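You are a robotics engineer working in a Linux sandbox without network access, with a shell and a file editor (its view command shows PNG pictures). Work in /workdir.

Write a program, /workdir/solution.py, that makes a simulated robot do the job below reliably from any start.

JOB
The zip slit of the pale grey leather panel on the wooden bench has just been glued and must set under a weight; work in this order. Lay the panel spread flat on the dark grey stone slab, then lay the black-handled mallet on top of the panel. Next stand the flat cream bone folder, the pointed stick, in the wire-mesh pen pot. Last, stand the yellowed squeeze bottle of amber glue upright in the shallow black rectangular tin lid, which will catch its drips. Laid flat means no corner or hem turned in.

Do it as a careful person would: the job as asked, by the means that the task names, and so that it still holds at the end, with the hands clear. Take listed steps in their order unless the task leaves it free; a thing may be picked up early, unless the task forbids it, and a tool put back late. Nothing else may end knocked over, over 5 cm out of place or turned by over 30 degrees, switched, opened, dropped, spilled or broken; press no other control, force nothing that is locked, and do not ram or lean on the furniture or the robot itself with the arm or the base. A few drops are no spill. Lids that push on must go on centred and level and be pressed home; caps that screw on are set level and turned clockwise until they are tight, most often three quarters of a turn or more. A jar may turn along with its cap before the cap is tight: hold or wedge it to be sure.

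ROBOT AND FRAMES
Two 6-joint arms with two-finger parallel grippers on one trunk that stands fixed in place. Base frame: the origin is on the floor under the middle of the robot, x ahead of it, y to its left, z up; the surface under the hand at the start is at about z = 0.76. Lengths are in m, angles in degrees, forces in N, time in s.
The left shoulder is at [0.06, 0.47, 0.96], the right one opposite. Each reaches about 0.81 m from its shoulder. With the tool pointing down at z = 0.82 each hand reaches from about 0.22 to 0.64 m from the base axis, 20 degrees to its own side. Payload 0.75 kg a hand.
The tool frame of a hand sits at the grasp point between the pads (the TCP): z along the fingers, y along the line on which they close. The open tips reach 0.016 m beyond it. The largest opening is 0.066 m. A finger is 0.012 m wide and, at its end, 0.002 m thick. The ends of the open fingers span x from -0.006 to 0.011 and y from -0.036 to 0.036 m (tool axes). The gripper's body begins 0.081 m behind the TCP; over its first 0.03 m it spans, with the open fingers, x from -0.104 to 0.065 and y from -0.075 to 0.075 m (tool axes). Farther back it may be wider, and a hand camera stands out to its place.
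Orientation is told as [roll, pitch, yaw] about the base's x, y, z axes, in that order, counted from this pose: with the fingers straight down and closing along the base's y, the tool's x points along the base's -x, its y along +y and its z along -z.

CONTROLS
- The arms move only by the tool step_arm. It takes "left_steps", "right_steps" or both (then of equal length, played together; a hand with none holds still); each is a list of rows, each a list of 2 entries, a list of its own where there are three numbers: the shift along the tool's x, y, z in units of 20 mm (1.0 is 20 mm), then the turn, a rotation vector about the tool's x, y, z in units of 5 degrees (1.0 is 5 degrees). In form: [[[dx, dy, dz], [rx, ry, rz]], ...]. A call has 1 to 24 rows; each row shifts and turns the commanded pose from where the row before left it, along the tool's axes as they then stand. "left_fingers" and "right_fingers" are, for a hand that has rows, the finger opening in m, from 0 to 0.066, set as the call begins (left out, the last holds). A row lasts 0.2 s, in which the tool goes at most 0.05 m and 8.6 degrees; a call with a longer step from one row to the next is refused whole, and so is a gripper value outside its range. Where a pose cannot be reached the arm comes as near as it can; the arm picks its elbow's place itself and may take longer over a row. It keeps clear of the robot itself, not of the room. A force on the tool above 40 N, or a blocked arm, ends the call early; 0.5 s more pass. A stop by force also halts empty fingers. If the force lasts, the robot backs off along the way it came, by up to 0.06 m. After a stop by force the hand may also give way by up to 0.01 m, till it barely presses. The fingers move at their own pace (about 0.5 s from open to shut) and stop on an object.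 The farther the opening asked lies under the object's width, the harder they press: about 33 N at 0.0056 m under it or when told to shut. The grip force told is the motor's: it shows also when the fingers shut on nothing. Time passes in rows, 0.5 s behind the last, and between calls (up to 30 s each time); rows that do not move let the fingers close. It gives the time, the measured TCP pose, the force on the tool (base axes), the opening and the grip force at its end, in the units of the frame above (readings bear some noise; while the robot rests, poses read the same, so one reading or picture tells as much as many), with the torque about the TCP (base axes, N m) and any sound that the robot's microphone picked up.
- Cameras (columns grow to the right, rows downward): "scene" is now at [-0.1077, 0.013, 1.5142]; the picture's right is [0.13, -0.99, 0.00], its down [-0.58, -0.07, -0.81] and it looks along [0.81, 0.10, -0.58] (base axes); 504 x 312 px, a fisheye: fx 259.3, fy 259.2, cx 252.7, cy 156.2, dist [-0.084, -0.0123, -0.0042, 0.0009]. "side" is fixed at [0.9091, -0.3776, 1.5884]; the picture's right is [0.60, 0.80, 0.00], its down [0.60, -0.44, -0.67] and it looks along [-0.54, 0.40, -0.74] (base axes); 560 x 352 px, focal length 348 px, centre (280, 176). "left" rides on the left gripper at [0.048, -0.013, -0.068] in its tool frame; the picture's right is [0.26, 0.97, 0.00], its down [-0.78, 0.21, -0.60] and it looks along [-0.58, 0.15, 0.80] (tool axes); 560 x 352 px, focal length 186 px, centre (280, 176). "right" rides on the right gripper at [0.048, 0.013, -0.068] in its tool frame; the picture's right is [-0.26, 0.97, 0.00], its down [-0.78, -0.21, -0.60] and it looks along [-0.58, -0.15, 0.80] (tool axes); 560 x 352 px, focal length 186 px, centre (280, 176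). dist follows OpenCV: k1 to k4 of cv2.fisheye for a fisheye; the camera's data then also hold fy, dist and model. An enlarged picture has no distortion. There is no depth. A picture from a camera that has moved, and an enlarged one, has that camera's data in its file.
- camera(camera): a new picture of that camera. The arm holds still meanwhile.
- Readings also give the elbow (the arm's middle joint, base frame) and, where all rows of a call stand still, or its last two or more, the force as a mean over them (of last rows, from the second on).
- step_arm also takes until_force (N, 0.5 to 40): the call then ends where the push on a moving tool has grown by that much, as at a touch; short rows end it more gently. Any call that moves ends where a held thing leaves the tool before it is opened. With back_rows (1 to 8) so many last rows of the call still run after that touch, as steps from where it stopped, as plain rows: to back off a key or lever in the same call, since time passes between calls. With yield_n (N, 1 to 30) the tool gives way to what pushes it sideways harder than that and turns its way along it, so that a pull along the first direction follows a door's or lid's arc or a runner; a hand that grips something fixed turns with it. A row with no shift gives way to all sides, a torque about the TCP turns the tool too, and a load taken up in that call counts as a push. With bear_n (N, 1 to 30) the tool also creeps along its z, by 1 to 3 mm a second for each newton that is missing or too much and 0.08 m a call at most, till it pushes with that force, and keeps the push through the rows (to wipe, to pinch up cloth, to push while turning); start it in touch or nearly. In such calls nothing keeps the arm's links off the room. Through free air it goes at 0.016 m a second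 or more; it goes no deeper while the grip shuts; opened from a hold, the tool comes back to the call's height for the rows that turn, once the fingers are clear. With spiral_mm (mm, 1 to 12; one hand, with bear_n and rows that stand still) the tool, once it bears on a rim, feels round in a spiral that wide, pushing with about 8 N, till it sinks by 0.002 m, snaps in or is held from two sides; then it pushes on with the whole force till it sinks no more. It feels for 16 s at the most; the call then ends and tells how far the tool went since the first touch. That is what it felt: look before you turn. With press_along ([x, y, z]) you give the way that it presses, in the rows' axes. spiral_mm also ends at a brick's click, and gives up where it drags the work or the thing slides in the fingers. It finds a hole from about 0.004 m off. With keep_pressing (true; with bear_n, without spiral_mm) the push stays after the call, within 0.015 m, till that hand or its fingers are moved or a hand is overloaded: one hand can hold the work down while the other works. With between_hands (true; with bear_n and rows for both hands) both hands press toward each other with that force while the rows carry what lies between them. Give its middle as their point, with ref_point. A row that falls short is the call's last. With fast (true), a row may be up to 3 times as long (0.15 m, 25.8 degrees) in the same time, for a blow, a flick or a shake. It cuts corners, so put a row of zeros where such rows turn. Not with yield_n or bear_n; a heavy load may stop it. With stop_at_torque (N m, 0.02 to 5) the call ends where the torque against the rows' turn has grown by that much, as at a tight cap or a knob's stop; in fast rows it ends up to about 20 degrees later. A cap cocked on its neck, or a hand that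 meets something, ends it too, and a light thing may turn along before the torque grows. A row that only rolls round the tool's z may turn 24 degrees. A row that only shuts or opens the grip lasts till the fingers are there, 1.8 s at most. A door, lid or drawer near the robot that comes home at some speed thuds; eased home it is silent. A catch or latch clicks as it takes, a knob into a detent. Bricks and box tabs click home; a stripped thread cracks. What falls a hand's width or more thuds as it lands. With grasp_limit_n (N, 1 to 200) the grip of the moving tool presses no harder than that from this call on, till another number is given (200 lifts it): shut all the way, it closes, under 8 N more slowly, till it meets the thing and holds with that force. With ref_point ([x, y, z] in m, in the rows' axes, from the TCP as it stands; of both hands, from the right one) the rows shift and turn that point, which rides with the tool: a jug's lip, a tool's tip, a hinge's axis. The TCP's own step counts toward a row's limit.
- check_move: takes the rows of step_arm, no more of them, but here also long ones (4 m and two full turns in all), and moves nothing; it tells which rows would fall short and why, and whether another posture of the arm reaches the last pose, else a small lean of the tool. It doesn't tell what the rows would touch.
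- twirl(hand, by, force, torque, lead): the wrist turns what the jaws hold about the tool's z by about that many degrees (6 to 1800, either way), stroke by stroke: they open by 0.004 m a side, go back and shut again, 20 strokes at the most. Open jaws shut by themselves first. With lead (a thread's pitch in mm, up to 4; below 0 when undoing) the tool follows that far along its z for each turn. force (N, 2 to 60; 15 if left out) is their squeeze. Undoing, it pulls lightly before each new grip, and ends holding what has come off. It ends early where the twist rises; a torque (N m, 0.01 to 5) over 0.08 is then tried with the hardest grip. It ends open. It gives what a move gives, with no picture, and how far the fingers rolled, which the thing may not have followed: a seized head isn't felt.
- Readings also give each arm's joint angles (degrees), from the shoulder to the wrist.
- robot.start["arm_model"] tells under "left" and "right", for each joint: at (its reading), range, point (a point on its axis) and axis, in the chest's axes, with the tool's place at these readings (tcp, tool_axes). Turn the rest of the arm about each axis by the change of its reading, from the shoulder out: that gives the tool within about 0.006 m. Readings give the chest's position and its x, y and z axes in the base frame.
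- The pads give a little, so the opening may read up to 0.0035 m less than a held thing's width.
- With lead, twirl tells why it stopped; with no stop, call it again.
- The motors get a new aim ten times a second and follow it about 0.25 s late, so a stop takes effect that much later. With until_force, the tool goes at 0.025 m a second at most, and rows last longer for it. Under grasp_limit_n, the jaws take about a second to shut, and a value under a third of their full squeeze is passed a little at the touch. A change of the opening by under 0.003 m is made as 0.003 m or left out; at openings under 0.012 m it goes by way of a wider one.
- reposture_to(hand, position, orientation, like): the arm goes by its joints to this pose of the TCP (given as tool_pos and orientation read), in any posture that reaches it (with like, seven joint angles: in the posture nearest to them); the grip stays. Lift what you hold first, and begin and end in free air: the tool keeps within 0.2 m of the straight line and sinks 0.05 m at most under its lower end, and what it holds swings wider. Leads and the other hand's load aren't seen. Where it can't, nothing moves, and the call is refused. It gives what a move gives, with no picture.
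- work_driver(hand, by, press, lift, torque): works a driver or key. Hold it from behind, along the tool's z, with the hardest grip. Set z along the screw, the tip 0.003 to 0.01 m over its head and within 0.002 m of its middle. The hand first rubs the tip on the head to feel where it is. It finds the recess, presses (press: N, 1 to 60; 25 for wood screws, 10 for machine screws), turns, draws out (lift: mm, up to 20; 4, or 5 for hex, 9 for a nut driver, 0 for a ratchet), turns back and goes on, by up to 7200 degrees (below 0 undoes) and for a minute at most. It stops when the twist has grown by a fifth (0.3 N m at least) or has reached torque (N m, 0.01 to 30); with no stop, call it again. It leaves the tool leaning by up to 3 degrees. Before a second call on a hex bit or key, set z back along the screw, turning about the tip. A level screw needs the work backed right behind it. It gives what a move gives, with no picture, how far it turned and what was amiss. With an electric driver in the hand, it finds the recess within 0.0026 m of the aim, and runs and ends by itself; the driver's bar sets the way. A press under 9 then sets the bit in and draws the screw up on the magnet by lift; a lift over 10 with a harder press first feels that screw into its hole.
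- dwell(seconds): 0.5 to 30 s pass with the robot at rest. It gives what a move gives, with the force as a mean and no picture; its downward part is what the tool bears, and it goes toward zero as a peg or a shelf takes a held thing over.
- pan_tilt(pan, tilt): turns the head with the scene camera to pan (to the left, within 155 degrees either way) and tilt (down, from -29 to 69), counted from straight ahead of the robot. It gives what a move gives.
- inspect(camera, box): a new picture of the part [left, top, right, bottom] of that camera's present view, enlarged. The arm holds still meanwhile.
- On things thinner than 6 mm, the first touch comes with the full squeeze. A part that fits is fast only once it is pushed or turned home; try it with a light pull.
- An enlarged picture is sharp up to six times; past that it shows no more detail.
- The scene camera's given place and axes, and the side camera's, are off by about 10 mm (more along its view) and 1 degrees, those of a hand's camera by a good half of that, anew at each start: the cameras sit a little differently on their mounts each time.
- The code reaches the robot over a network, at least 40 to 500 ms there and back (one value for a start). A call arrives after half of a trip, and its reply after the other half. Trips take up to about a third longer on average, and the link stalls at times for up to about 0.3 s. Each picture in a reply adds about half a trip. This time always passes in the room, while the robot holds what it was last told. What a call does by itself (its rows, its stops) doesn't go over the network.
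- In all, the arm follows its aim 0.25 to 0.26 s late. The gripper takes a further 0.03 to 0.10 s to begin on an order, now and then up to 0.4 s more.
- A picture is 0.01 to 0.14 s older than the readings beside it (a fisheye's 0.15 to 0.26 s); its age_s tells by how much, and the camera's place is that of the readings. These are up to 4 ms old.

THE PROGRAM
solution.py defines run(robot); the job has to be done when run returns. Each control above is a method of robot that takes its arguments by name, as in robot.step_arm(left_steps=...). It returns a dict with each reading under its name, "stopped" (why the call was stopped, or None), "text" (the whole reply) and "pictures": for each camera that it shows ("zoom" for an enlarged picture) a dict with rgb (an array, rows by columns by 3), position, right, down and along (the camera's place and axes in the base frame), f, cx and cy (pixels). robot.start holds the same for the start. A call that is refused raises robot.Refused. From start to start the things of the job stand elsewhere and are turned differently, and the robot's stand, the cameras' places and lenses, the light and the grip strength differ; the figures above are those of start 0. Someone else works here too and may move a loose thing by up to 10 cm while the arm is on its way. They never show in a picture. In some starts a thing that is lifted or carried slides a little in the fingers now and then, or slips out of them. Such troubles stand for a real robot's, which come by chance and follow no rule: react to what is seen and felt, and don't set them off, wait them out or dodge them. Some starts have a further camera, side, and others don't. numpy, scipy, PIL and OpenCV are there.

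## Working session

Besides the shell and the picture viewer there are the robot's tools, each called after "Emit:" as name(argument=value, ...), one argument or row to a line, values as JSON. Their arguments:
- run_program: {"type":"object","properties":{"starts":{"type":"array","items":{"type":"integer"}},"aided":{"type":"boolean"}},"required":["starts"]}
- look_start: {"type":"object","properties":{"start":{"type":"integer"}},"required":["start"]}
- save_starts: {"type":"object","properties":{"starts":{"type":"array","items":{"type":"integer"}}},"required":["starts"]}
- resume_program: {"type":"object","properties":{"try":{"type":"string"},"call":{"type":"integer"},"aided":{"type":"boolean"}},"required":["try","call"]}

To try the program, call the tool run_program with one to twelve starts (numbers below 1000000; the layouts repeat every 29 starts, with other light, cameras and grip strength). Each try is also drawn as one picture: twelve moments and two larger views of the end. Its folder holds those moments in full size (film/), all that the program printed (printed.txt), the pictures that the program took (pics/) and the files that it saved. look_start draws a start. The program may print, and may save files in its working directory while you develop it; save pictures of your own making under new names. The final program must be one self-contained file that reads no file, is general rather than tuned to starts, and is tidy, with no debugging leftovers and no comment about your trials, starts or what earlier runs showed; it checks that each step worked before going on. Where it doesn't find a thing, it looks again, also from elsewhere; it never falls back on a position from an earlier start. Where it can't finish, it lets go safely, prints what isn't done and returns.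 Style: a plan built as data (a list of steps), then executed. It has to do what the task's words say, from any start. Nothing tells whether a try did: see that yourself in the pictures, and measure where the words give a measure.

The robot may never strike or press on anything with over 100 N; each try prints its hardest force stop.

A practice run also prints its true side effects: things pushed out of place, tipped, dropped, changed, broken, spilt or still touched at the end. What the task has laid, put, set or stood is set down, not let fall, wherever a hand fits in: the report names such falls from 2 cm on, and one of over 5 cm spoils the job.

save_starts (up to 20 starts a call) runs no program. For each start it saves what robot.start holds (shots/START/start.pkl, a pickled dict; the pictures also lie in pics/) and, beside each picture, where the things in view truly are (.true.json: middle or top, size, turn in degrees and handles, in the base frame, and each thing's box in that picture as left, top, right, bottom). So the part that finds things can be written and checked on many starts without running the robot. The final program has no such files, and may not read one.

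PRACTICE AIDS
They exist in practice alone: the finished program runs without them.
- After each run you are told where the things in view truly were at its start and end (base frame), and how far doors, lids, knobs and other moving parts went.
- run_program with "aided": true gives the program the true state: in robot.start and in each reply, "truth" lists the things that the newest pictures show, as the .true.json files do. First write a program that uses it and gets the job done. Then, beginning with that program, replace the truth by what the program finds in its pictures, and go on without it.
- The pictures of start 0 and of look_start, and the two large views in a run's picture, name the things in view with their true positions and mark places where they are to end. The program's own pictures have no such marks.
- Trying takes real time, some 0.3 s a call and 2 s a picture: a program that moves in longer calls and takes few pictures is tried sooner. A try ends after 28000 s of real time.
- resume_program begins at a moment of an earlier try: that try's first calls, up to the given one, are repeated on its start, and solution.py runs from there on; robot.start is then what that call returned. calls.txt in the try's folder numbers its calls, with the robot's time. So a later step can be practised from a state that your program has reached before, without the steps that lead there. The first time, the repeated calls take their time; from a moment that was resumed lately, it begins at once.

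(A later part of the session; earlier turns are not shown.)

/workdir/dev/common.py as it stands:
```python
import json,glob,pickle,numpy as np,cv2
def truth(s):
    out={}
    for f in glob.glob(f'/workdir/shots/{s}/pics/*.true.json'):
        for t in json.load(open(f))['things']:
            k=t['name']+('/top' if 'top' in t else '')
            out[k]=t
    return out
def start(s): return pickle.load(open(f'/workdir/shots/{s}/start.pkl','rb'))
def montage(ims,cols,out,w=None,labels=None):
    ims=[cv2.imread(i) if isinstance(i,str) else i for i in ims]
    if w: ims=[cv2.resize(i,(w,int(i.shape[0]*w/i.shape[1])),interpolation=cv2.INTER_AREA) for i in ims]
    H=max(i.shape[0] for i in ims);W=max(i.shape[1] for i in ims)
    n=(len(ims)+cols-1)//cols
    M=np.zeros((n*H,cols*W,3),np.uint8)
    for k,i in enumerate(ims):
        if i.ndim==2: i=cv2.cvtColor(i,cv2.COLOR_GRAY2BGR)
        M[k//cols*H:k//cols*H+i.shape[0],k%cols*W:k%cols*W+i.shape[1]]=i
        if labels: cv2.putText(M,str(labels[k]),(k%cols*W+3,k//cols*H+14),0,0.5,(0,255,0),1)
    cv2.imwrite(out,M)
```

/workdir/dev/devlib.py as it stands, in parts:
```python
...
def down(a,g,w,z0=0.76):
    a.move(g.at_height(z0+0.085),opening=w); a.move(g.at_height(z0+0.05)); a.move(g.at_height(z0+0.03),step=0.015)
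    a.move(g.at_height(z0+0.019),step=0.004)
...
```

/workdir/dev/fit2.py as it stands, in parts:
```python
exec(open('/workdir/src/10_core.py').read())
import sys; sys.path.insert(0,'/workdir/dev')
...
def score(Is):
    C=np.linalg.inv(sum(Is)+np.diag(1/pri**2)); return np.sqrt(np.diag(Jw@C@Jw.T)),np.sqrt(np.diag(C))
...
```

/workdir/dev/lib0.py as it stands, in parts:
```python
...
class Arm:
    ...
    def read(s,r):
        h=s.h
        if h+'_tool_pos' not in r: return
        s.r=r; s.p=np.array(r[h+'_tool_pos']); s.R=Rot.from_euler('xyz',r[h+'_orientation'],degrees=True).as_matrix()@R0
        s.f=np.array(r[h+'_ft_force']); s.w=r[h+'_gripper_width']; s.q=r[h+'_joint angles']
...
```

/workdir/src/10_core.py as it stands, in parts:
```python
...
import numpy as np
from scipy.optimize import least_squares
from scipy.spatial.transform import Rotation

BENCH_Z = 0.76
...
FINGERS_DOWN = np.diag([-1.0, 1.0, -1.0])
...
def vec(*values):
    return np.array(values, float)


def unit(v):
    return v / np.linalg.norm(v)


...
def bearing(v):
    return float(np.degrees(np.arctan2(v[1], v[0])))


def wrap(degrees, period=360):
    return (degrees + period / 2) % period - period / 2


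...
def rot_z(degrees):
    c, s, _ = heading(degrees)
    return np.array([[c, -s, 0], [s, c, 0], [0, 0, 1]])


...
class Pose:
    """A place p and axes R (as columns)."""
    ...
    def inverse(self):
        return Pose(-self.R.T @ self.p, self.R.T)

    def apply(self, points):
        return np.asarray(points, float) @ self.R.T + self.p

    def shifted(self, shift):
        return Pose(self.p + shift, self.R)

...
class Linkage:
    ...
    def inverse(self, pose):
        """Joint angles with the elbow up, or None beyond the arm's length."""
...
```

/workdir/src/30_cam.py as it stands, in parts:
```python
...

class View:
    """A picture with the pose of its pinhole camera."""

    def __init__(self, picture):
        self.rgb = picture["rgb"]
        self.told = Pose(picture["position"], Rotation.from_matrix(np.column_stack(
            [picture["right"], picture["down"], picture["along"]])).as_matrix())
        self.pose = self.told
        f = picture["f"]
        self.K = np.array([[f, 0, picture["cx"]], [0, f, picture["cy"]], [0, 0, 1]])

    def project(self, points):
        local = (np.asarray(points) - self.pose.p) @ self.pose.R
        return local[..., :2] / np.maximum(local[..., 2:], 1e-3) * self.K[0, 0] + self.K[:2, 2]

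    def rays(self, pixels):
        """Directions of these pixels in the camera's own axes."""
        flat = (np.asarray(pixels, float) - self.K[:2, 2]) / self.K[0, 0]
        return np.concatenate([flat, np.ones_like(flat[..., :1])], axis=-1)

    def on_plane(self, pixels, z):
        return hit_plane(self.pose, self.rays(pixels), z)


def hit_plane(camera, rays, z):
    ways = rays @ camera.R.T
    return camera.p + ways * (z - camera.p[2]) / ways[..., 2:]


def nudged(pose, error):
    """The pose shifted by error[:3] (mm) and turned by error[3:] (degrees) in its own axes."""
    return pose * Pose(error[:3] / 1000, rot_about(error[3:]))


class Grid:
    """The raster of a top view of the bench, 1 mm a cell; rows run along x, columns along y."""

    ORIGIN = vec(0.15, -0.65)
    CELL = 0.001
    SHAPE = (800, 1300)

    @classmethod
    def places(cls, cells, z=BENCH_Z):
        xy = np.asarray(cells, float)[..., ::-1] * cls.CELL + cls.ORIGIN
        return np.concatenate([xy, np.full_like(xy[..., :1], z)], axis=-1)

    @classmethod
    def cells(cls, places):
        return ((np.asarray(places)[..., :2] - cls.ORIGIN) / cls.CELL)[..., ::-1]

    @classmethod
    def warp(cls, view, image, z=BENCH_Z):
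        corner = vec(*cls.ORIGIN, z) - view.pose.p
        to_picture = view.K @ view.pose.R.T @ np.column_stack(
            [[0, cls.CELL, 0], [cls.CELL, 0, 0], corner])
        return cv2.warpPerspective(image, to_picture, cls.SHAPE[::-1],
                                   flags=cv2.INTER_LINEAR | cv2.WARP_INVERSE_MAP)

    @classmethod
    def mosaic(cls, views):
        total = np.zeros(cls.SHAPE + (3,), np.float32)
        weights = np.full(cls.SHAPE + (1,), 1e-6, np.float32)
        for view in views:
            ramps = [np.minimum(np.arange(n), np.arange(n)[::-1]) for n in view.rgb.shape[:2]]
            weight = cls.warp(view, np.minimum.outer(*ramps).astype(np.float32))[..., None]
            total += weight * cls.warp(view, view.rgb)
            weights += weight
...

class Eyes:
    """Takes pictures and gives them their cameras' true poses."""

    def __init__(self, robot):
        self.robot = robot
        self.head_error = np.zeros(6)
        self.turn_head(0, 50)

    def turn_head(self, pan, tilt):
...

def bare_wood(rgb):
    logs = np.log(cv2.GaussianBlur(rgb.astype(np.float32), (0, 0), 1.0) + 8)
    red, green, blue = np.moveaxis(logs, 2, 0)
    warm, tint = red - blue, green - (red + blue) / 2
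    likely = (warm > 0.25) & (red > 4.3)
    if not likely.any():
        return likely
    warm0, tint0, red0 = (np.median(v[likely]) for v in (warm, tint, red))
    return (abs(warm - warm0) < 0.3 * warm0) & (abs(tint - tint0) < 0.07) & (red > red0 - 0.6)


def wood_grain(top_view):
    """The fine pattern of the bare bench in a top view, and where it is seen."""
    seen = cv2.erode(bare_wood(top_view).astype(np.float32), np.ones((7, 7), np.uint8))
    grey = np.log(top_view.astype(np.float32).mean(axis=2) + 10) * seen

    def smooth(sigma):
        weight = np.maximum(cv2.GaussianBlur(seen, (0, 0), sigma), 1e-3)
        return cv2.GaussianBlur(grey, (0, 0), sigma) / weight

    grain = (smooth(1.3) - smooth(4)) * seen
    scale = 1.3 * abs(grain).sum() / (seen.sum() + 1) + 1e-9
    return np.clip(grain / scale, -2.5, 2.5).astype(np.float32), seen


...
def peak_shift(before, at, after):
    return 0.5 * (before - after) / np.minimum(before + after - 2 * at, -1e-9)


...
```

```bash
cd /workdir && python3 dev/col.py | tail -30; cat dev/exp9.py; python3 -c "
import sys; sys.path.insert(0,'dev')
from common import *
for k,t in truth(0).items(): print(k,{a:b for a,b in t.items() if a not in('name','box')})
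"
```

```text
006_start11 [[196, 160, 98], [196, 161, 99], [190, 156, 95], [187, 153, 93], [198, 162, 100], [198, 163, 100], [196, 161, 99], [188, 154, 94]] 866.5 1383.4
008_start17 [[200, 163, 105], [194, 159, 103], [195, 159, 103], [198, 161, 104], [207, 169, 110], [208, 170, 111], [207, 169, 110], [199, 162, 105]] 866.5 1396.6
009_start14 [[185, 154, 102], [186, 155, 104], [182, 152, 100], [179, 149, 98], [192, 160, 106], [193, 161, 108], [190, 158, 105], [182, 151, 100]] 878.7 1381.1
009_start25 [[216, 174, 110], [211, 171, 109], [208, 167, 106], [205, 165, 103], [217, 175, 111], [218, 176, 112], [214, 173, 109], [206, 166, 104]] 863.9 1383.4
009_start4 [[223, 169, 100], [219, 166, 99], [211, 158, 93], [208, 156, 91], [219, 165, 98], [219, 165, 98], [216, 163, 96], [210, 157, 92]] 878.7 1381.1
panel     [ 0.1  -0.66 -0.08] [ 0.05 -0.64 -0.08] [ 0.07 -0.65 -0.08] [ 0.1  -0.65 -0.08] [ 0.14 -0.66 -0.09]
strip     [ 0.24 -0.59 -0.09] [ 0.18 -0.59 -0.08] [ 0.22 -0.59 -0.09] [ 0.24 -0.59 -0.09] [ 0.26 -0.59 -0.09]
slit      [-1.12 -0.61 -0.06] [-1.2  -0.59 -0.06] [-1.17 -0.6  -0.06] [-1.11 -0.6  -0.06] [-1.1  -0.59 -0.06]
slab1     [-0.08 -0.59 -0.1 ] [-0.21 -0.58 -0.1 ] [-0.04 -0.58 -0.1 ] [-0.07 -0.58 -0.1 ] [-0.07 -0.58 -0.11]
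slab2     [-0.26 -0.58 -0.1 ] [-0.32 -0.58 -0.11] [-0.25 -0.59 -0.1 ] [-0.23 -0.58 -0.1 ] [-0.24 -0.58 -0.11]
lid       [-0.89 -0.59 -0.11] [-1.   -0.58 -0.12] [-0.49 -0.58 -0.11] [-0.97 -0.57 -0.12] [-0.98 -0.57 -0.12]
lid2      [-0.97 -0.59 -0.11] [-0.85 -0.58 -0.11] [-0.54 -0.59 -0.11] [-0.88 -0.58 -0.11] [-0.88 -0.57 -0.12]
handle    [-1.52 -0.48 -0.11] [-1.33 -0.51 -0.1 ] [-1.57 -0.47 -0.11] [-1.75 -0.4  -0.1 ] [-1.62 -0.38 -0.1 ]
shaft     [-0.85 -0.42 -0.09] [-0.41 -0.54 -0.09] [-0.67 -0.48 -0.08] [-1.15 -0.24 -0.09] [-0.73 -0.23 -0.07]
olive     [-0.82  0.14  0.12] [-0.77 -0.04  0.06] [-1.24  0.32  0.14] [-1.09  0.41  0.18] [-0.87  0.21  0.13]
black     [-1.6  -0.47 -0.1 ] [-1.62 -0.48 -0.12] [ 0.19 -0.57 -0.09] [-0.5  -0.49 -0.07] [-1.57 -0.47 -0.11]
folder    [ 0.28 -0.42 -0.06] [ 0.26 -0.41 -0.06] [ 0.27 -0.41 -0.06] [ 0.27 -0.41 -0.06] [ 0.27 -0.43 -0.06]
potbot    [-0.42 -0.56 -0.1 ] [-0.45 -0.55 -0.09] [-0.44 -0.56 -0.1 ] [-0.32 -0.57 -0.1 ] [-0.34 -0.56 -0.11]
potmid    [-0.3  -0.05 -0.02] [-0.16 -0.04 -0.02] [-0.23 -0.1  -0.03] [-0.37 -0.07 -0.02] [-0.19 -0.08 -0.02]
amber     [-1.05  0.39  0.06] [-1.08  0.31  0.02] [-1.05  0.07 -0.01] [-1.    0.1  -0.01] [-1.06  0.28  0.02]
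label     [-0.29 -0.11 -0.04] [-0.28 -0.12 -0.03] [-0.71  0.   -0.04] [-0.77  0.15 -0.01] [-0.8  0.2 -0. ]
shoulder  [-0.22  0.11  0.06] [-0.29  0.14  0.07] [-0.16 -0.01  0.03] [-0.18 -0.03  0.03] [-0.24  0.11  0.06]
cap       [ 0.08 -0.37 -0.07] [ 0.1  -0.36 -0.05] [ 0.05 -0.35 -0.06] [ 0.09 -0.37 -0.07] [ 0.09 -0.37 -0.07]
capside   [-0.5  -0.12 -0.02] [-0.48 -0.1   0.02] [-0.37 -0.31 -0.05] [-0.39 -0.25 -0.04] [-0.41 -0.25 -0.05]
nozzle    [-0.22 -0.23 -0.05] [-0.17 -0.14 -0.03] [-0.17 -0.19 -0.04] [ 0. -0. -0.] [-0.17 -0.21 -0.04]
def plane_view(v,P,ax,ay,lo,hi,name,res=0.0005,grid=0.02):
    xs=np.arange(lo[0],hi[0],res); ys=np.arange(lo[1],hi[1],res); X,Y=np.meshgrid(xs,ys)
    uv=v.project(P+X[...,None]*ax+Y[...,None]*ay).astype(np.float32)
    im=cv2.remap(v.rgb,uv[...,0],uv[...,1],cv2.INTER_CUBIC); im=(255*(im/255)**0.6).astype(np.uint8); o=im.copy()
    for k in range(-20,20):
        x=int(round((k*grid-lo[0])/res)); y=int(round((k*grid-lo[1])/res))
        cv2.line(o,(x,0),(x,2000),(0,0,255),1); cv2.line(o,(0,y),(2000,y),(0,0,255),1)
    o=cv2.addWeighted(o,0.35,im,0.65,0)
    for k in range(-20,20):
        x=int(round((k*grid-lo[0])/res)); y=int(round((k*grid-lo[1])/res))
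        cv2.putText(o,str(int(round(k*grid*1000))),(x,10),0,0.35,(255,0,0)); cv2.putText(o,str(int(round(k*grid*1000))),(0,y),0,0.35,(255,0,0))
    save(o,name)
def run(robot):
    (L,a),eyes=setup(robot,0); T=things(robot.start)
    M=T['two-faced mallet']; B=T['used glue bottle']; F=T['blunt bone folder']; Pt=T['pen pot']
    if sid(robot)==11:
        eye=vec(-0.12,0,1.49)
        c=np.array(M['centre']); v=eyes.head(c,0.14); plane_view(v,vec(c[0],c[1],0.775),heading(M['yaw']+90),heading(M['yaw']),(-.14,-.06),(.14,.06),'mallet',0.0004)
        c=np.array(F['centre']); v=eyes.head(c,0.1); plane_view(v,vec(c[0],c[1],0.764),heading(F['yaw']),heading(F['yaw']+90),(-.09,-.03),(.09,.03),'folder',0.0003,0.01)
        for n,t in (('bottle',B),('pot',Pt)):
            c=np.array(t['centre']); v=eyes.head(c,0.1); plane_view(v,vec(c[0],c[1],0.76),heading(bearing(c-eye)-90),-UP,(-.06,-.19),(.06,.05),n,0.0004,0.01)
        c,yaw=panel(robot.start)[:2]; v=eyes.head(c,0.13); plane_view(v,c,heading(yaw+90),heading(yaw),(-.12,-.08),(.12,.08),'panel',0.0004)
        p=vec(0.42,-0.22,0.93); los=unit(p-UP*-.05-eye); side=unit(np.cross(los,UP)); z=np.cross(los,side); z=unit(z*0.75-side*0.66)
        for name,R in (('xz',np.column_stack([np.cross(los,z),los,z])),('yz',np.column_stack([-los,np.cross(z,-los),z]))):
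            a.move(Pose(p+UP*0.05,R)); P=a.pose; v=eyes.head(P.apply([0,0,-.1]),0.17); print(P.inverse().apply(v.pose.p))
            plane_view(v,P.p,P.R[:,0 if name=='xz' else 1],P.R[:,2],(-.14,-.27),(.14,.03),name)
        return
    if sid(robot)==25:
      for s in (0.02,0.04,0.06,0.08):
        M=things(robot.camera(camera='side'))['two-faced mallet']; c=np.array(M['centre'])
        g=Pose(c+heading(M['yaw']+90)*s,rot_z(M['yaw'])@rot_y(-22)@rot_z(90)@FINGERS_DOWN).at_height(0.785)
        a.move(g.at_height(0.87),opening=0.04); a.move(g.at_height(0.82)); a.move(g.at_height(0.80),step=.01); a.move(g,step=.005); a.fingers(0); show(a,'shut')
        a.move(g.at_height(0.88),step=.015); robot.dwell(seconds=3); show(a,'up'); print(s,things(snap(robot,a.pose.p,'mallet',70))['two-faced mallet'])
        a.move(g.at_height(0.80),step=.015); a.move(g,step=.005); a.fingers(0.04); a.move(g.at_height(0.87))
    else:
        c=np.array(B['centre']); g=Pose(vec(c[0],c[1],0.874),rot_z(bearing(c-L.linkage.shoulder))@rot_y(-35)@FINGERS_DOWN); a=L
        a.move(g.shifted(-0.1*g.R[:,2]+UP*.03),opening=0.06); a.move(g.shifted(-0.04*g.R[:,2])); save(eyes.hand(a).rgb,'pre'); a.move(g,step=.01); a.settle(g); a.fingers(0); show(a,'shut'); snap(robot,g.p-UP*.03,'b')
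        a.move(g.shifted(UP*0.07),step=.01); robot.dwell(seconds=3); show(a,'up'); t=things(snap(robot,g.p,'b')); print(t['used glue bottle'],t['nozzle cap of the used glue bottle']); save(eyes.hand(a).rgb,'held')
        a.move(g.shifted(UP*0.015),step=.01); show(a,'low'); a.move(g.shifted(-UP*0.015),step=.003,until_force=3); show(a,'down'); a.fingers(0.06); show(a,'open'); a.move(g.shifted(-0.1*g.R[:,2]))
bag panel in work {'centre': [0.28, -0.117, 0.761], 'corners': [[0.351, -0.206, 0.761], [0.319, -0.01, 0.761], [0.193, -0.031, 0.762], [0.225, -0.226, 0.762]], 'top_z': 0.763, 'own_corners': [[0.191, -0.034, 0.761], [0.222, -0.223, 0.762], [0.353, -0.202, 0.761], [0.322, -0.013, 0.761]], 'lies_open': 1.0}
granite slab/top {'top': [0.301, 0.117, 0.789], 'size': [0.18, 0.18], 'yaw': -86.0}
two-faced mallet {'centre': [0.694, 0.076, 0.772], 'size': [0.085, 0.25, 0.032], 'yaw': 67.0, 'tilt': 2, 'foot_top_z': [0.753, 0.792]}
blunt bone folder {'centre': [0.251, 0.302, 0.763], 'size': [0.149, 0.022, 0.007], 'yaw': -138.0, 'tilt': 0, 'foot_top_z': [0.76, 0.767]}
pen pot/top {'top': [0.446, 0.379, 0.764], 'size': [0.055, 0.055], 'yaw': 83.0}
used glue bottle {'centre': [0.645, 0.251, 0.819], 'size': [0.065, 0.056, 0.118], 'yaw': 134.0, 'tilt': 0, 'foot_top_z': [0.76, 0.878]}
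ink pad lid/top {'top': [0.535, -0.123, 0.764], 'size': [0.11, 0.072], 'yaw': -34.0}
pen pot {'centre': [0.446, 0.379, 0.809], 'size': [0.08, 0.08, 0.098], 'yaw': 83.0, 'tilt': 0, 'foot_top_z': [0.76, 0.858]}
nozzle cap of the used glue bottle {'centre': [0.645, 0.251, 0.898], 'size': [0.032, 0.031, 0.067], 'yaw': 134.0, 'tilt': 0, 'foot_top_z': [0.864, 0.931]}
granite slab {'centre': [0.301, 0.117, 0.775], 'size': [0.2, 0.2, 0.03], 'yaw': -86.0, 'tilt': 0, 'foot_top_z': [0.76, 0.79]}
pad of work tickets {'centre': [0.63, 0.385, 0.763], 'size': [0.127, 0.076, 0.006], 'yaw': -84.0, 'tilt': 0, 'foot_top_z': [0.76, 0.766]}
pencil {'centre': [0.58, 0.56, 0.764], 'size': [0.172, 0.008, 0.008], 'yaw': -80.0, 'tilt': 0, 'foot_top_z': [0.76, 0.768]}
rubber stamp {'centre': [0.67, 0.56, 0.799], 'size': [0.062, 0.032, 0.078], 'yaw': -85.0, 'tilt': 0, 'foot_top_z': [0.76, 0.838], 'handles': [[0.67, 0.56, 0.821]]}
lift-off lid of the ink pad {'centre': [0.535, -0.123, 0.765], 'size': [0.116, 0.078, 0.01], 'yaw': -34.0, 'tilt': 0, 'foot_top_z': [0.76, 0.77]}
ink pad {'centre': [0.754, 0.56, 0.767], 'size': [0.11, 0.072, 0.014], 'yaw': -90.0, 'tilt': 0, 'foot_top_z': [0.76, 0.774]}
```

View /workdir/dev/v.png

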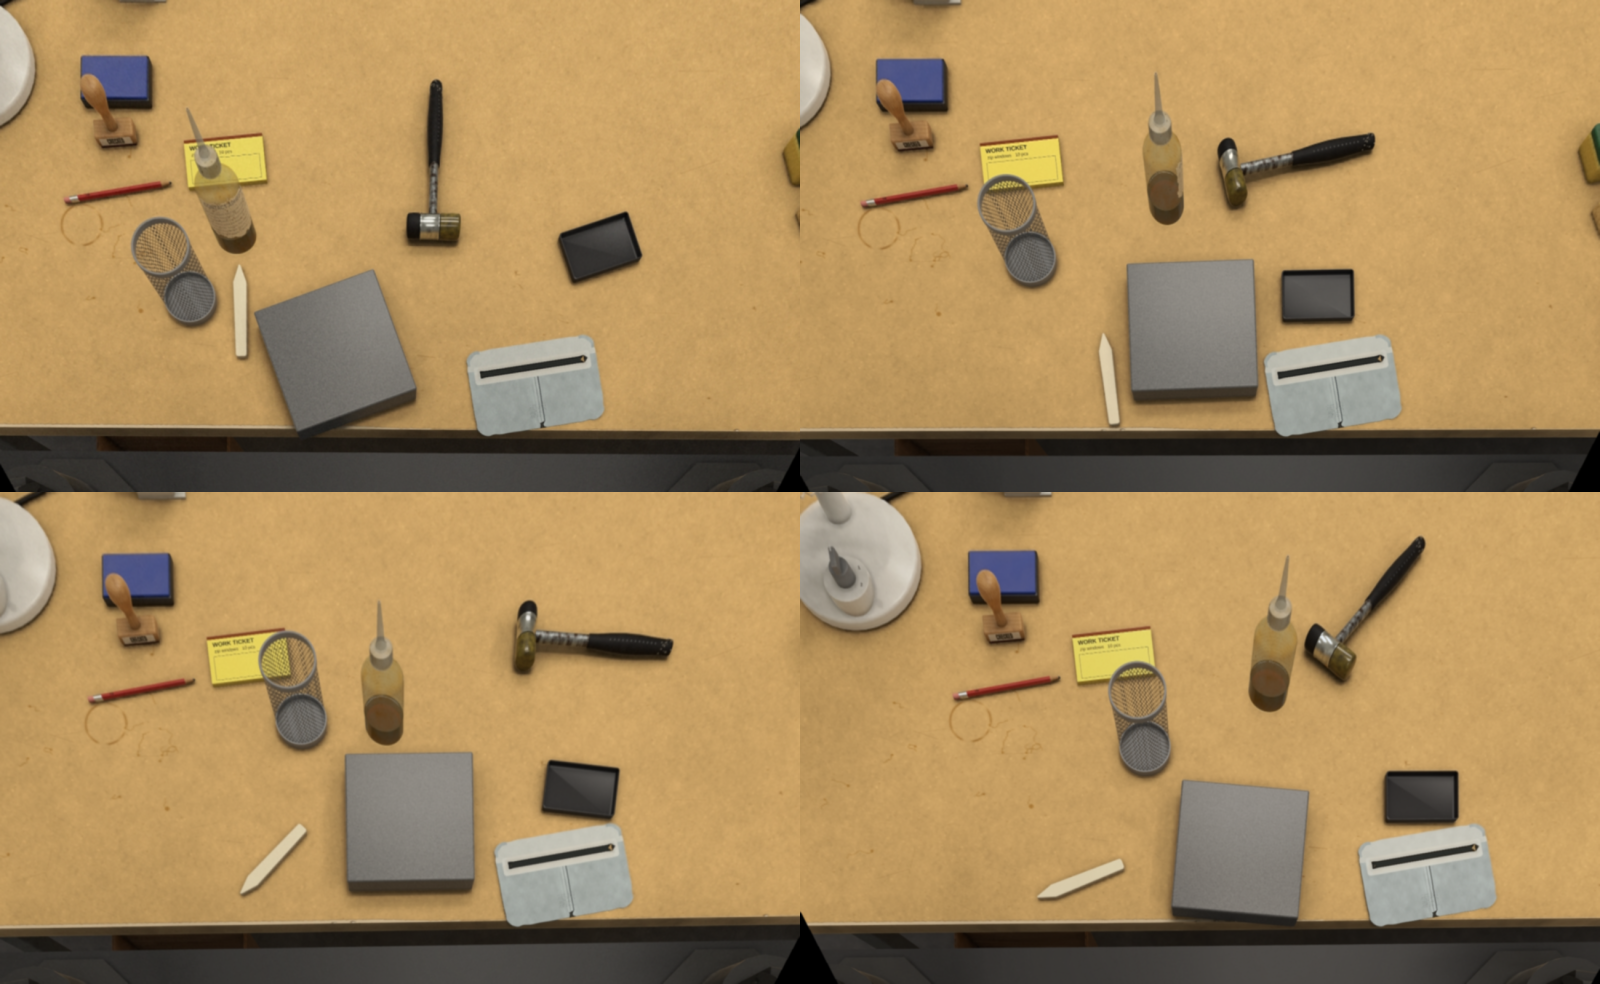

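```bash
cd /workdir && ls runs/011_start11/ && python3 - <<'E'
import sys; sys.path.insert(0,'dev')
from common import *
fs=sorted(glob.glob('runs/011_start11/s0[1-5]*.png'))
ims=[cv2.imread(f) for f in fs]; print([i.shape for i in ims])
M=np.zeros((920,1320,3),np.uint8)
def put(i,y,x): M[y:y+i.shape[0],x:x+i.shape[1]]=i
put(ims[0],0,0);put(ims[1],305,0);put(ims[4],510,0);put(ims[2],0,705);put(ims[3],0,1010)
cv2.imwrite('dev/v.png',M)
E
cat dev/exp8.py
```

```text
calls.txt
film
film.png
pics
printed.txt
s01_mallet.png
s02_folder.png
s03_bottle.png
s04_pot.png
s05_panel.png
s06_xz.png
s07_yz.png
solution.py
[(300, 700, 3), (200, 600, 3), (600, 300, 3), (600, 300, 3), (400, 600, 3)]
def run(robot):
    (L,a),eyes=setup(robot,0)
    tr={11:[(1,.066,.04,0),(1,.066,.03,0),(1,.066,.022,0),(1,.066,.015,0),(-1,.066,.022,15)],14:[(1,.04,0,10),(-1,.03,0,10)],25:[(1,.05,0,0),(-1,.05,0,20)],4:[(1,.022,0,10),(-1,.066,0,0)]}[sid(robot)]
    for side,w,shut,hold in tr:
        c,yaw=panel(robot.camera(camera='side'))[:2]
        rel=Pose([-0.02,0.085*side,0],rot_z(90)@FINGERS_DOWN); g=Pose(c,rot_z(yaw))*rel
        down(a,g,w); press(a,22,log=(side==1 and shut in (0,.04)))
        a.play([STILL]*5,shut); p1=panel(snap(robot,c,'shut')); w1=a.opening,a.squeeze,a.force[2]
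        a.move(a.pose.shifted(UP*0.06),step=0.015)
        if hold: robot.dwell(seconds=hold)
        p2=panel(robot.camera(camera='side'))
        a.move(g.at_height(0.785),step=0.015); a.fingers(0.066); a.move(g.at_height(0.9))
        p3=panel(snap(robot,c,'free'))
        print(side,w,shut,hold,'w',w1,'slide %.3f'%((p1[0]-c)@g.R[:,1]),'top shut',p1[2],'lifted',p2[2],'free',p3[2:4])
        if p3[2]>0.765:
            g=Pose(p3[0],rot_z(p3[1]))*rel
            down(a,g,0.0); press(a,18,level=False); p4=panel(snap(robot,c,'pressed')); robot.dwell(seconds=5); a.move(g.at_height(0.9))
            print('   pressing',p4[2],'after',panel(snap(robot,c,'after'))[2])
```

View /workdir/dev/v.png

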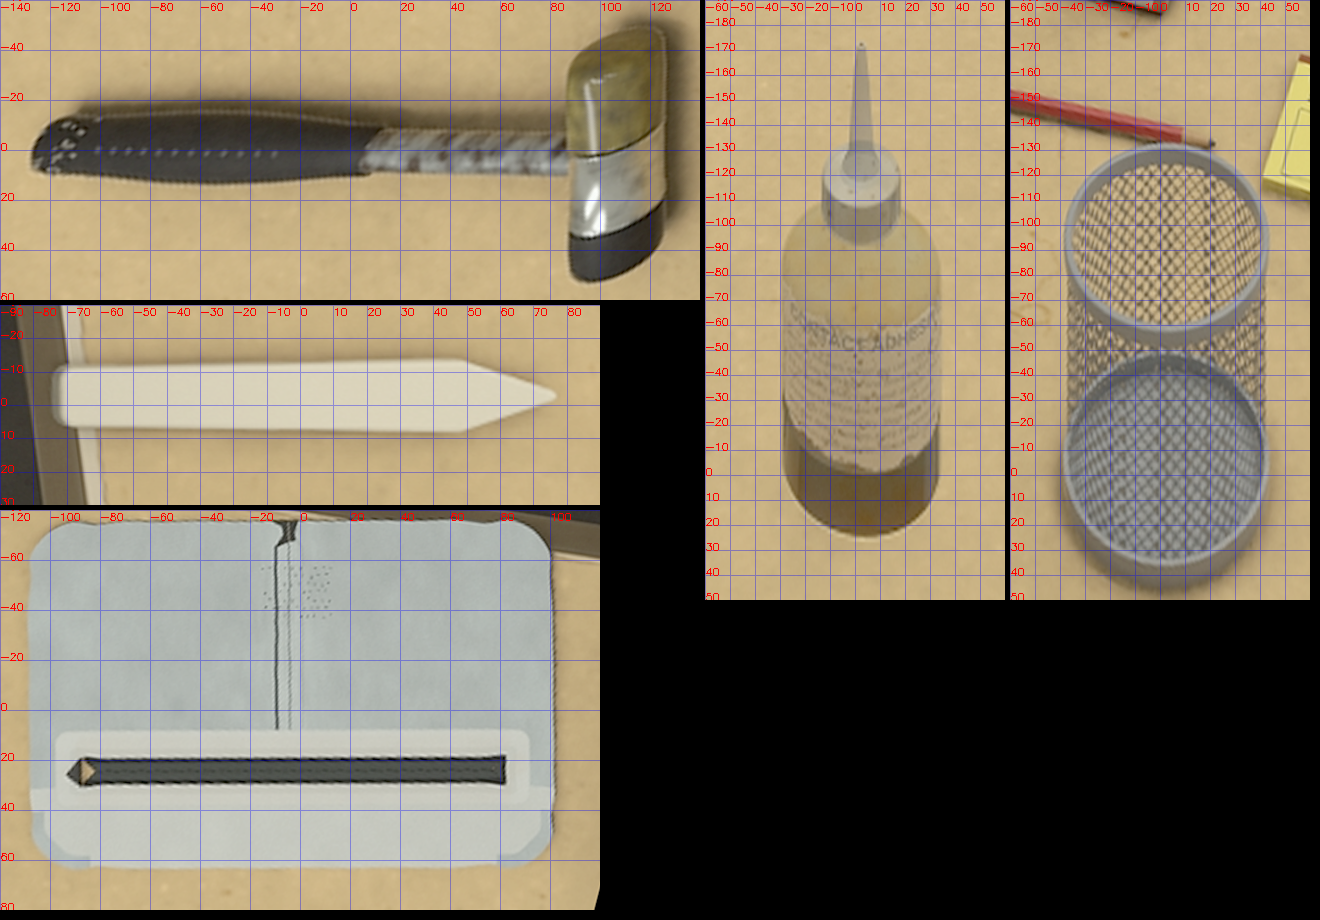

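```bash
cd /workdir && cat > src/40_things.py <<'E'


# ---------------------------------------------------------------- shapes of the things

# Ranges of lightness, warmth and green tint, as logarithms counted from those of the wood
ANY = ((-9, 9), (-9, 9), (-9, 9))
GREY = ((-1.3, 0.05), (-0.7, -0.35), (-0.2, 0.0))
PALE = ((-0.05, 0.5), (-0.8, -0.5), (-0.2, 0.0))
BLACK = ((-3, -0.7), (-0.8, -0.25), (-0.25, 0.03))
CREAM = ((0.0, 0.5), (-0.5, -0.28), (-0.15, 0.02))
YELLOWED = ((-0.6, 0.3), (-0.48, -0.08), (-0.12, 0.1))
AMBER = ((-1.6, -0.6), (-0.05, 0.8), (-0.08, 0.1))


def likeness(colours, ranges):
    """1 for colours within the ranges, falling to 0 outside them."""
    ranges = np.asarray(ranges, np.float32)
    beyond = np.maximum(ranges[..., 0] - colours, colours - ranges[..., 1])
    return np.clip(1 - (beyond / np.float32([0.3, 0.15, 0.08])).max(axis=-1), 0, 1)


def rounded(half_x, half_y, radius):
    """Corners of a rectangle with rounded corners."""
    angles = np.radians(np.arange(7.5, 360, 15))
    ring = np.column_stack([np.cos(angles), np.sin(angles)])
    return np.sign(ring) * (half_x - radius, half_y - radius) + radius * ring


def prism(outline, low, high):
    return np.array([(x, y, z) for x, y in outline for z in (low, high)])


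def turned(profile, axis=2, origin=(0, 0, 0)):
    """Corners of a round body; the profile lists places along its axis with their radii."""
    corners = [(x, y, place) for place, r in profile for x, y in rounded(r, r, r)]
    return np.roll(corners, axis + 1, axis=1) + origin


class Piece:
    """A convex part of a thing, from corners in mm."""

    def __init__(self, corners, colour, opaque=True):
        self.corners, self.colour, self.opaque = corners / 1000, colour, opaque
        faces = np.unique(ConvexHull(self.corners).equations.round(5), axis=0)
        self.normals, self.depths = faces[:, :3], faces[:, 3]

    def distance(self, points):
        return (points @ self.normals.T + self.depths).max(axis=-1)

    def hides(self, points, eye):
        outside = points @ self.normals.T + self.depths + 0.0002
        rate = (eye - points) @ self.normals.T + 1e-12
        enter = np.where(rate < 0, -outside / rate, 0).max(axis=1)
        return enter < np.where(rate > 0, -outside / rate, 1).min(axis=1)

    def outline(self, eye, spacing):
        """Points along the silhouette as seen from eye, and their outward normals."""
        middle = self.corners.mean(axis=0)
        ahead = unit(middle - eye)
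        across = unit(np.cross(ahead, (0.1, 0.99, 0.01)))
        local = (self.corners - eye) @ np.column_stack([across, np.cross(ahead, across), ahead])
        hull = cv2.convexHull(np.float32(1000 * local[:, :2] / local[:, 2:]), returnPoints=False)
        ring = self.corners[hull.ravel()]
        sides = np.roll(ring, -1, axis=0) - ring
        normals = np.cross(sides, ring - eye) / np.linalg.norm(ring - eye, axis=1)[:, None]
        lengths = np.linalg.norm(normals, axis=1) + 1e-12
        normals *= (np.sign(np.sum(normals * (ring - middle), axis=1)) / lengths)[:, None]
        ends = np.cumsum(lengths)
        marks = np.arange(spacing / 2, ends[-1], spacing)
        side = np.searchsorted(ends, marks)
        shares = 1 - (ends[side] - marks) / lengths[side]
        return ring[side] + shares[:, None] * sides[side], normals[side]


class Thing:
    """A thing's shape, with the origin under its middle and x along it.

    The search for it starts from the colour of its first piece. It looks the same again after
    a turn by period degrees.
    """

    def __init__(self, name, period, *pieces):
        self.name, self.period, self.pieces = name, period, pieces
        self.corners = np.vstack([piece.corners for piece in pieces])
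        self.middle = (self.corners.min(axis=0) + self.corners.max(axis=0)) / 2
        self.radius = np.linalg.norm(self.corners - self.middle, axis=1).max()
        self.skin = np.vstack([self.outline(Pose([0, 0, 0]), eye, 0.012)[0] for eye in np.eye(3)])

    def distance(self, pose, points):
        local = pose.inverse().apply(points)
        return np.min([piece.distance(local) for piece in self.pieces], axis=0)

    def hides(self, pose, points, eye):
        points, eye = pose.inverse().apply(points), pose.inverse().apply(eye)
        return np.any([piece.hides(points, eye) & piece.opaque for piece in self.pieces], axis=0)

    def outline(self, pose, eye, spacing):
        """Points on the edges seen from eye, their outward normals and the colours inside."""
        parts = [piece.outline(pose.inverse().apply(eye), spacing) for piece in self.pieces]
        colours = np.repeat([piece.colour for piece in self.pieces],
                            [len(points) for points, _ in parts], axis=0)
        points, normals = (np.vstack(part) for part in zip(*parts))
        points, normals = pose.apply(points), normals @ pose.R.T
        shown = ~self.hides(pose, points, eye)
        return points[shown], normals[shown], colours[shown]


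SLAB_HEIGHT = 0.03
SLAB = Thing("slab", 90,
             Piece(prism(rounded(100, 100, 0), 28, 30), GREY),
             Piece(prism(rounded(100, 100, 0), 0, 30), GREY))
PANEL = Thing("panel", 360,
              Piece(prism(rounded(85, 5.5, 0) + (0, -31), 1.5, 2), BLACK),
              Piece(prism(rounded(104.5, 69.5, 25), 0, 2), PALE))
MALLET = Thing("mallet", 360,
               Piece(turned([(-125, 7), (-119, 11), (-55, 13.5), (-20, 12), (10, 9.5)],
                            0, (0, 0, 13.5)), BLACK),
               Piece(turned([(5, 8.5), (100, 8.5)], 0, (0, 0, 15)), GREY),
               Piece(turned([(-42.5, 11), (-37, 16), (37, 16), (42.5, 11)], 1, (109, 0, 16)), ANY))
FOLDER = Thing("folder", 360,
               Piece(prism([(-74, -9), (-74, 9), (48, -10.5), (48, 10.5), (75, -1), (75, 1)], 3, 6),
                     CREAM))
POT = Thing("pen pot", 1,
            Piece(turned([(0, 39), (6, 39)]), GREY),
            Piece(turned([(94, 40), (98, 40)]), GREY, opaque=False),
            Piece(turned([(0, 39), (98, 40)]), ANY, opaque=False))
BOTTLE = Thing("glue bottle", 1,
               Piece(turned([(104, 15.5), (120, 15)]), YELLOWED),
               Piece(turned([(119, 5.5), (171, 1.5)]), YELLOWED),
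               Piece(turned([(0, 27), (4, 30), (12, 30)]), AMBER),
               Piece(turned([(0, 27), (4, 30), (8, 30.5), (82, 30.5), (93, 27), (105, 14)]), ANY))
LID = Thing("tin lid", 180, Piece(prism(rounded(58, 39, 4), 0, 10), BLACK))
THINGS = (SLAB, PANEL, LID, POT, BOTTLE, MALLET, FOLDER)


# ---------------------------------------------------------------- finding things in pictures

# How far (mm) and by how much (degrees) a thing may be off its guessed pose, in its own axes
RESTING = vec(20, 20, 0.01, 0.01, 0.01, 10)
LOOSE = vec(10, 10, 10, 6, 6, 6)


def best_match(thing, view, pose, shifts):
    """The shift of this pose at which the thing's outline fits the picture best, and its score."""
    points, normals, colours = thing.outline(pose, view.pose.p, thing.radius / 9)
    inner = view.colours_at(shifts[:, None] + points - 0.004 * normals)
    outer = view.colours_at(shifts[:, None] + points + 0.004 * normals)
    contrast = np.linalg.norm(inner - outer, axis=-1)
    scores = (likeness(inner, colours) * contrast / (contrast + 0.1)).mean(axis=1)
    return scores.max(), pose.shifted(shifts[scores.argmax()])


def guesses(thing, view, ground, area):
    """Scored poses of a thing that rests at the height ground, within an area of the Grid."""
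    stride = 4
    anchor = thing.pieces[0].corners.mean(axis=0)
    cells = np.dstack(np.meshgrid(*(np.arange(0, n, stride) for n in Grid.SHAPE[::-1])))
    places = Grid.places(cells, ground + anchor[2])
    likely = likeness(view.colours_at(places), thing.pieces[0].colour) > 0.7
    count, labels = cv2.connectedComponents(np.uint8(likely & area[::stride, ::stride]))
    found = []
    for label in range(1, count):
        spots = places[labels == label]
        if len(spots) < 12:
            continue
        middle = spots.mean(axis=0)
        poses = [Pose(middle - rot_z(yaw) @ anchor, rot_z(yaw)) for yaw in range(0, thing.period, 5)]
        found.append(max((best_match(thing, view, pose, spots - middle) for pose in poses),
                         key=lambda match: match[0]))
    return found


def nearest_edges(view, points, normals, colours, reach):
    """How far along each normal the likeliest edge lies, and how clear it is (0 to 1)."""
    step = 0.0005
    offsets = np.arange(-reach - 0.003, reach + 0.003 + step / 2, step)
    profiles = view.colours_at(points[:, None] + offsets[:, None] * normals[:, None])
    contrast = np.linalg.norm(gaussian_filter1d(profiles, 1.8, axis=1, order=1), axis=-1) * 6
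    before, at, after = contrast[:, 5:-7], contrast[:, 6:-6], contrast[:, 7:-5]
    offsets = offsets[6:-6]
    clear = (at > before) * (at >= after) * at ** 2 / (at ** 2 + 0.07 ** 2)
    clear *= 0.3 + 0.7 * likeness(profiles[:, 2:-10], colours[:, None])
    best = np.arange(len(points)), (clear * (1 - 0.5 * (offsets / reach) ** 2)).argmax(axis=1)
    shift = np.clip(peak_shift(before[best], at[best], after[best]), -1, 1)
    return offsets[best[1]] + step * shift, clear[best]


def fit(thing, pose, views, spread, others):
    """The pose near a guess at which the thing's edges lie on those in the pictures.

    Also gives the share of the edges in sight that were found, 0 if too few are in sight.
    """
    error = np.zeros(6)
    for reach in (0.010, 0.008, 0.005, 0.003, 0.002):
        current = nudged(pose, error)
        parts, expected = [], 0
        for view in views:
            points, normals, colours = thing.outline(current, view.pose.p, 0.003)
            expected += len(points) / len(views)
            shown = view.shows(points)
            for other, place in others.items():
                shown &= ~other.hides(place, points, view.pose.p)
            if shown.any():
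                edge = points[shown], normals[shown]
                parts.append((*edge, *nearest_edges(view, *edge, colours[shown], reach)))
        if sum(len(part[0]) for part in parts) < 0.3 * expected:
            return pose, 0.0
        points, normals, offsets, clear = (np.concatenate(part) for part in zip(*parts))
        normals = normals @ current.R
        slopes = np.hstack([normals, np.radians(1000) * np.cross(current.inverse().apply(points), normals)])
        change = np.zeros(6)
        for scale in np.geomspace(1000 * reach, 0.8, 6):
            weights = 0.2 * clear ** 2 / (1 + ((1000 * offsets - slopes @ change) / scale) ** 2)
            change = np.linalg.solve(slopes.T * weights @ slopes + np.diag(spread ** -2),
                                     slopes.T * weights @ (1000 * offsets) - error * spread ** -2)
        error += change
    return nudged(pose, error), float(np.mean(clear > 0.4))
E
python3 - <<'E'
import re
s=open('/workdir/src/10_core.py').read()
s=s.replace("from scipy.optimize import least_squares\n","from scipy.ndimage import gaussian_filter1d\nfrom scipy.optimize import least_squares\nfrom scipy.spatial import ConvexHull\n")
open('/workdir/src/10_core.py','w').write(s)
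s=open('/workdir/src/30_cam.py').read()
old=s[s.index("class View:"):s.index("def hit_plane")]
new='''class View:
    """A picture with the pose of its pinhole camera and the balls that the arms then filled."""

    def __init__(self, rgb, pose, f, centre):
        self.rgb, self.pose, self.told = rgb, pose, pose
        self.K = np.array([[f, 0, centre[0]], [0, f, centre[1]], [0, 0, 1]])
        self.arm_balls = np.zeros((0, 4))
        self.colours = None

    @classmethod
    def of(cls, picture):
        axes = np.column_stack([picture["right"], picture["down"], picture["along"]])
        pose = Pose(picture["position"], Rotation.from_matrix(axes).as_matrix())
        return cls(picture["rgb"], pose, picture["f"], (picture["cx"], picture["cy"]))

    def project(self, points):
        local = (np.asarray(points) - self.pose.p) @ self.pose.R
        return local[..., :2] / np.maximum(local[..., 2:], 1e-3) * self.K[0, 0] + self.K[:2, 2]

    def rays(self, pixels):
        """Directions of these pixels in the camera's own axes."""
        flat = (np.asarray(pixels, float) - self.K[:2, 2]) / self.K[0, 0]
        return np.concatenate([flat, np.ones_like(flat[..., :1])], axis=-1)

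    def colours_at(self, points):
        """Lightness, warmth and tint, counted from those of the wood, at a table of points."""
        if self.colours is None:
            self.colours = log_colours(self.rgb, 0.7)
            wood = bare_wood(self.rgb)
            self.colours -= np.median(self.colours[wood], axis=0) if wood.any() else 0
        return cv2.remap(self.colours, np.float32(self.project(points)), None, cv2.INTER_LINEAR,
                         borderMode=cv2.BORDER_REPLICATE)

    def shows(self, points):
        """Which of the points are in the picture and not behind an arm."""
        pixels = self.project(points)
        inside = np.all((pixels > 4) & (pixels < vec(*self.rgb.shape[1::-1]) - 5), axis=1)
        middles, radii = self.arm_balls[:, :3] - self.pose.p, self.arm_balls[:, 3] + 0.002
        ways = points - self.pose.p
        ranges = np.linalg.norm(ways, axis=1)[:, None]
        along = ways / ranges @ middles.T
        pierced = np.sum(middles ** 2, axis=1) - along ** 2 < radii ** 2
        return inside & ~np.any(pierced & (along > radii) & (along < ranges + radii), axis=1)


'''
s=s.replace(old,new)
old=s[s.index("    @classmethod\n    def mosaic"):s.index("class Eyes")]
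new='''    @classmethod
    def mosaic(cls, views):
        """Pictures taken from one place, joined into one that looks straight down."""
        total = np.zeros(cls.SHAPE + (3,), np.float32)
        weights = np.full(cls.SHAPE + (1,), 1e-6, np.float32)
        for view in views:
            ramps = [np.minimum(np.arange(n), np.arange(n)[::-1]) for n in view.rgb.shape[:2]]
            weight = cls.warp(view, np.minimum.outer(*ramps).astype(np.float32))[..., None]
            total += weight * cls.warp(view, view.rgb)
            weights += weight
        eye = views[0].pose.p
        joined = View(total / weights, Pose(eye, rot_z(-90) @ FINGERS_DOWN),
                      (eye[2] - BENCH_Z) / cls.CELL, cls.cells(eye))
        joined.arm_balls = views[0].arm_balls
        return joined


'''
s=s.replace(old,new)
old=s[s.index("def bare_wood"):s.index("def wood_grain")]
s=s.replace(old,'')
s=s.replace("class View:",'''def log_colours(rgb, blur):
    """Lightness, warmth and green tint of each pixel."""
    logs = np.log(cv2.GaussianBlur(rgb.astype(np.float32), (0, 0), blur) + 8)
    return logs @ np.float32([[1 / 3, 1, -0.5], [1 / 3, 0, 1], [1 / 3, -1, -0.5]])


def bare_wood(rgb):
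    light, warm, tint = np.moveaxis(log_colours(rgb, 1.0), 2, 0)
    likely = (warm > 0.25) & (light > 4.0)
    if not likely.any():
        return likely
    light0, warm0, tint0 = (np.median(v[likely]) for v in (light, warm, tint))
    return (abs(warm - warm0) < 0.3 * warm0) & (abs(tint - tint0) < 0.07) & (light > light0 - 0.6)


class View:''',1)
open('/workdir/src/30_cam.py','w').write(s)
E
cat > dev/vis.py <<'E'
import sys,time; sys.path.insert(0,'/workdir/dev')
from common import *
for f in ('10_core','20_arm','30_cam','40_things'): exec(open(f'/workdir/src/{f}.py').read())
np.set_printoptions(precision=1,suppress=True,linewidth=220)
NAMES={SLAB:'granite slab',PANEL:'bag panel in work',LID:'lift-off lid of the ink pad',POT:'pen pot',BOTTLE:'used glue bottle',MALLET:'two-faced mallet',FOLDER:'blunt bone folder'}
def load(f):
    p=json.load(open(f[:-4]+'.json')); p['rgb']=cv2.imread(f)[:,:,::-1].copy(); return View.of(p)
def draw(im,v,t,P,k=1):
    for u in v.project(t.outline(P,v.pose.p,0.004)[0]): cv2.circle(im,tuple(int(round(x*k*16)) for x in u),8,(0,0,255),-1,cv2.LINE_AA,4)
if __name__=='__main__':
  ims=[]
  for run in sys.argv[1:]:
    s=int(run.split('start')[1]); x=np.load(glob.glob(f'{run}/*.npy')[0]); T=truth(s)
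    vs=[load(f) for f in sorted(glob.glob(f'{run}/pics/*zoom.png'))[:8]]
    for v in vs: v.pose=nudged(v.told,x[:6])
    M=Grid.mosaic(vs); im=M.rgb[:,:,::-1].astype(np.uint8).copy()
    area=np.zeros(Grid.SHAPE,bool); area[40:,50:-50]=1
    for t in THINGS:
        t0=time.time(); g=sorted(guesses(t,M,BENCH_Z,area),key=lambda m:-m[0]); t1=time.time()
        r=[fit(t,p,[M],RESTING,{}) for _,p in g[:3]]; P=r[0][0]; tr=T[NAMES[t]]
        print(s,t.name,len(g),['%.2f/%.2f'%(a[0],b[1]) for a,b in zip(g,r)],1000*(P.p-tr['centre'])[:2],round(wrap(bearing(P.R[:,0])-tr.get('yaw',9),90),1),'%.1fs %.1fs'%(t1-t0,time.time()-t1))
        draw(im,M,t,P)
    ims.append(im[::-1,::-1])
  montage(ims[:4],2,'dev/v.png',900)
E
python3 dev/vis.py runs/008_start17 runs/009_start14 runs/009_start25 runs/009_start4
```

```text
17 slab 14 ['0.80/0.96', '0.48/0.54', '0.31/0.31'] [ 0.5 -1.8] -0.2 2.5s 0.1s
17 panel 9 ['0.87/0.97', '0.38/0.36', '0.16/0.16'] [-8.5 -3.4] 0.0 3.9s 0.0s
17 tin lid 9 ['0.77/0.65', '0.61/0.61', '0.24/0.26'] [ 0.4 -8.5] -0.5 1.4s 0.0s
17 pen pot 12 ['0.73/0.87', '0.46/0.33', '0.43/0.32'] [ 0.7 -2.9] 22.8 0.2s 0.0s
17 glue bottle 17 ['0.80/0.96', '0.55/0.76', '0.39/0.32'] [ 4.3 -2.2] -7.1 0.1s 0.0s
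17 mallet 9 ['0.73/0.69', '0.57/0.59', '0.37/0.24'] [ 0.3 -3.9] -0.5 2.6s 0.0s
17 folder 5 ['0.86/1.00', '0.40/0.30', '0.19/0.41'] [ 4.6 -1.8] -0.9 0.3s 0.0s
14 slab 14 ['0.68/0.80', '0.43/0.53', '0.35/0.32'] [-2.4  1.8] 0.1 2.1s 0.1s
14 panel 10 ['0.87/0.96', '0.40/0.35', '0.30/0.38'] [-8.6  0.8] 0.5 3.7s 0.0s
14 tin lid 10 ['0.58/0.48', '0.40/0.42', '0.28/0.31'] [-269.7 -350.7] -0.8 1.5s 0.0s
14 pen pot 12 ['0.75/0.83', '0.43/0.33', '0.37/0.29'] [-0.4  2.5] 1.0 0.2s 0.0s
14 glue bottle 19 ['0.80/0.79', '0.58/0.76', '0.51/0.40'] [-0.6  3. ] -8.5 0.1s 0.0s
14 mallet 10 ['0.61/0.63', '0.58/0.82', '0.46/0.41'] [-3.2  5.2] -1.3 3.0s 0.0s
14 folder 4 ['0.80/0.99', '0.48/0.52', '0.25/0.49'] [0.4 1.7] 0.0 0.2s 0.0s
25 slab 18 ['0.76/0.91', '0.42/0.49', '0.35/0.35'] [-1.3  4. ] 0.9 2.8s 0.1s
25 panel 12 ['0.87/0.96', '0.38/0.34', '0.30/0.24'] [-4.3  0.5] 1.3 4.8s 0.0s
25 tin lid 12 ['0.87/0.73', '0.60/0.54', '0.24/0.28'] [3.2 5.7] 1.6 1.7s 0.0s
25 pen pot 16 ['0.72/0.89', '0.39/0.34', '0.36/0.28'] [1.5 7.8] -17.5 0.3s 0.1s
25 glue bottle 16 ['0.81/0.96', '0.50/0.69', '0.38/0.21'] [1.  6.4] 35.1 0.1s 0.1s
25 mallet 13 ['0.63/0.64', '0.56/0.51', '0.44/0.33'] [ 1.3 11.1] -0.6 3.2s 0.0s
25 folder 6 ['0.85/0.98', '0.50/0.04', '0.45/0.50'] [-2.4  2.6] 0.8 0.4s 0.0s
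4 slab 14 ['0.83/0.99', '0.39/0.49', '0.30/0.35'] [ 0.4 -0.4] 1.0 2.5s 0.1s
4 panel 12 ['0.87/0.96', '0.38/0.35', '0.37/0.38'] [-4.3 -2.8] 1.0 4.6s 0.0s
4 tin lid 13 ['0.91/0.80', '0.57/0.57', '0.39/0.39'] [3.2 2.2] 1.1 1.8s 0.0s
4 pen pot 14 ['0.72/0.92', '0.44/0.32', '0.40/0.28'] [2.2 2. ] 5.1 0.2s 0.0s
4 glue bottle 19 ['0.81/0.96', '0.54/0.73', '0.49/0.45'] [3.4 1.9] 30.4 0.1s 0.0s
4 mallet 13 ['0.82/0.66', '0.59/0.54', '0.52/0.42'] [1.8 3.4] 0.1 3.3s 0.0s
4 folder 4 ['0.85/0.98', '0.46/0.49', '0.23/0.22'] [ 0.  -1.1] 0.7 0.7s 0.0s
```

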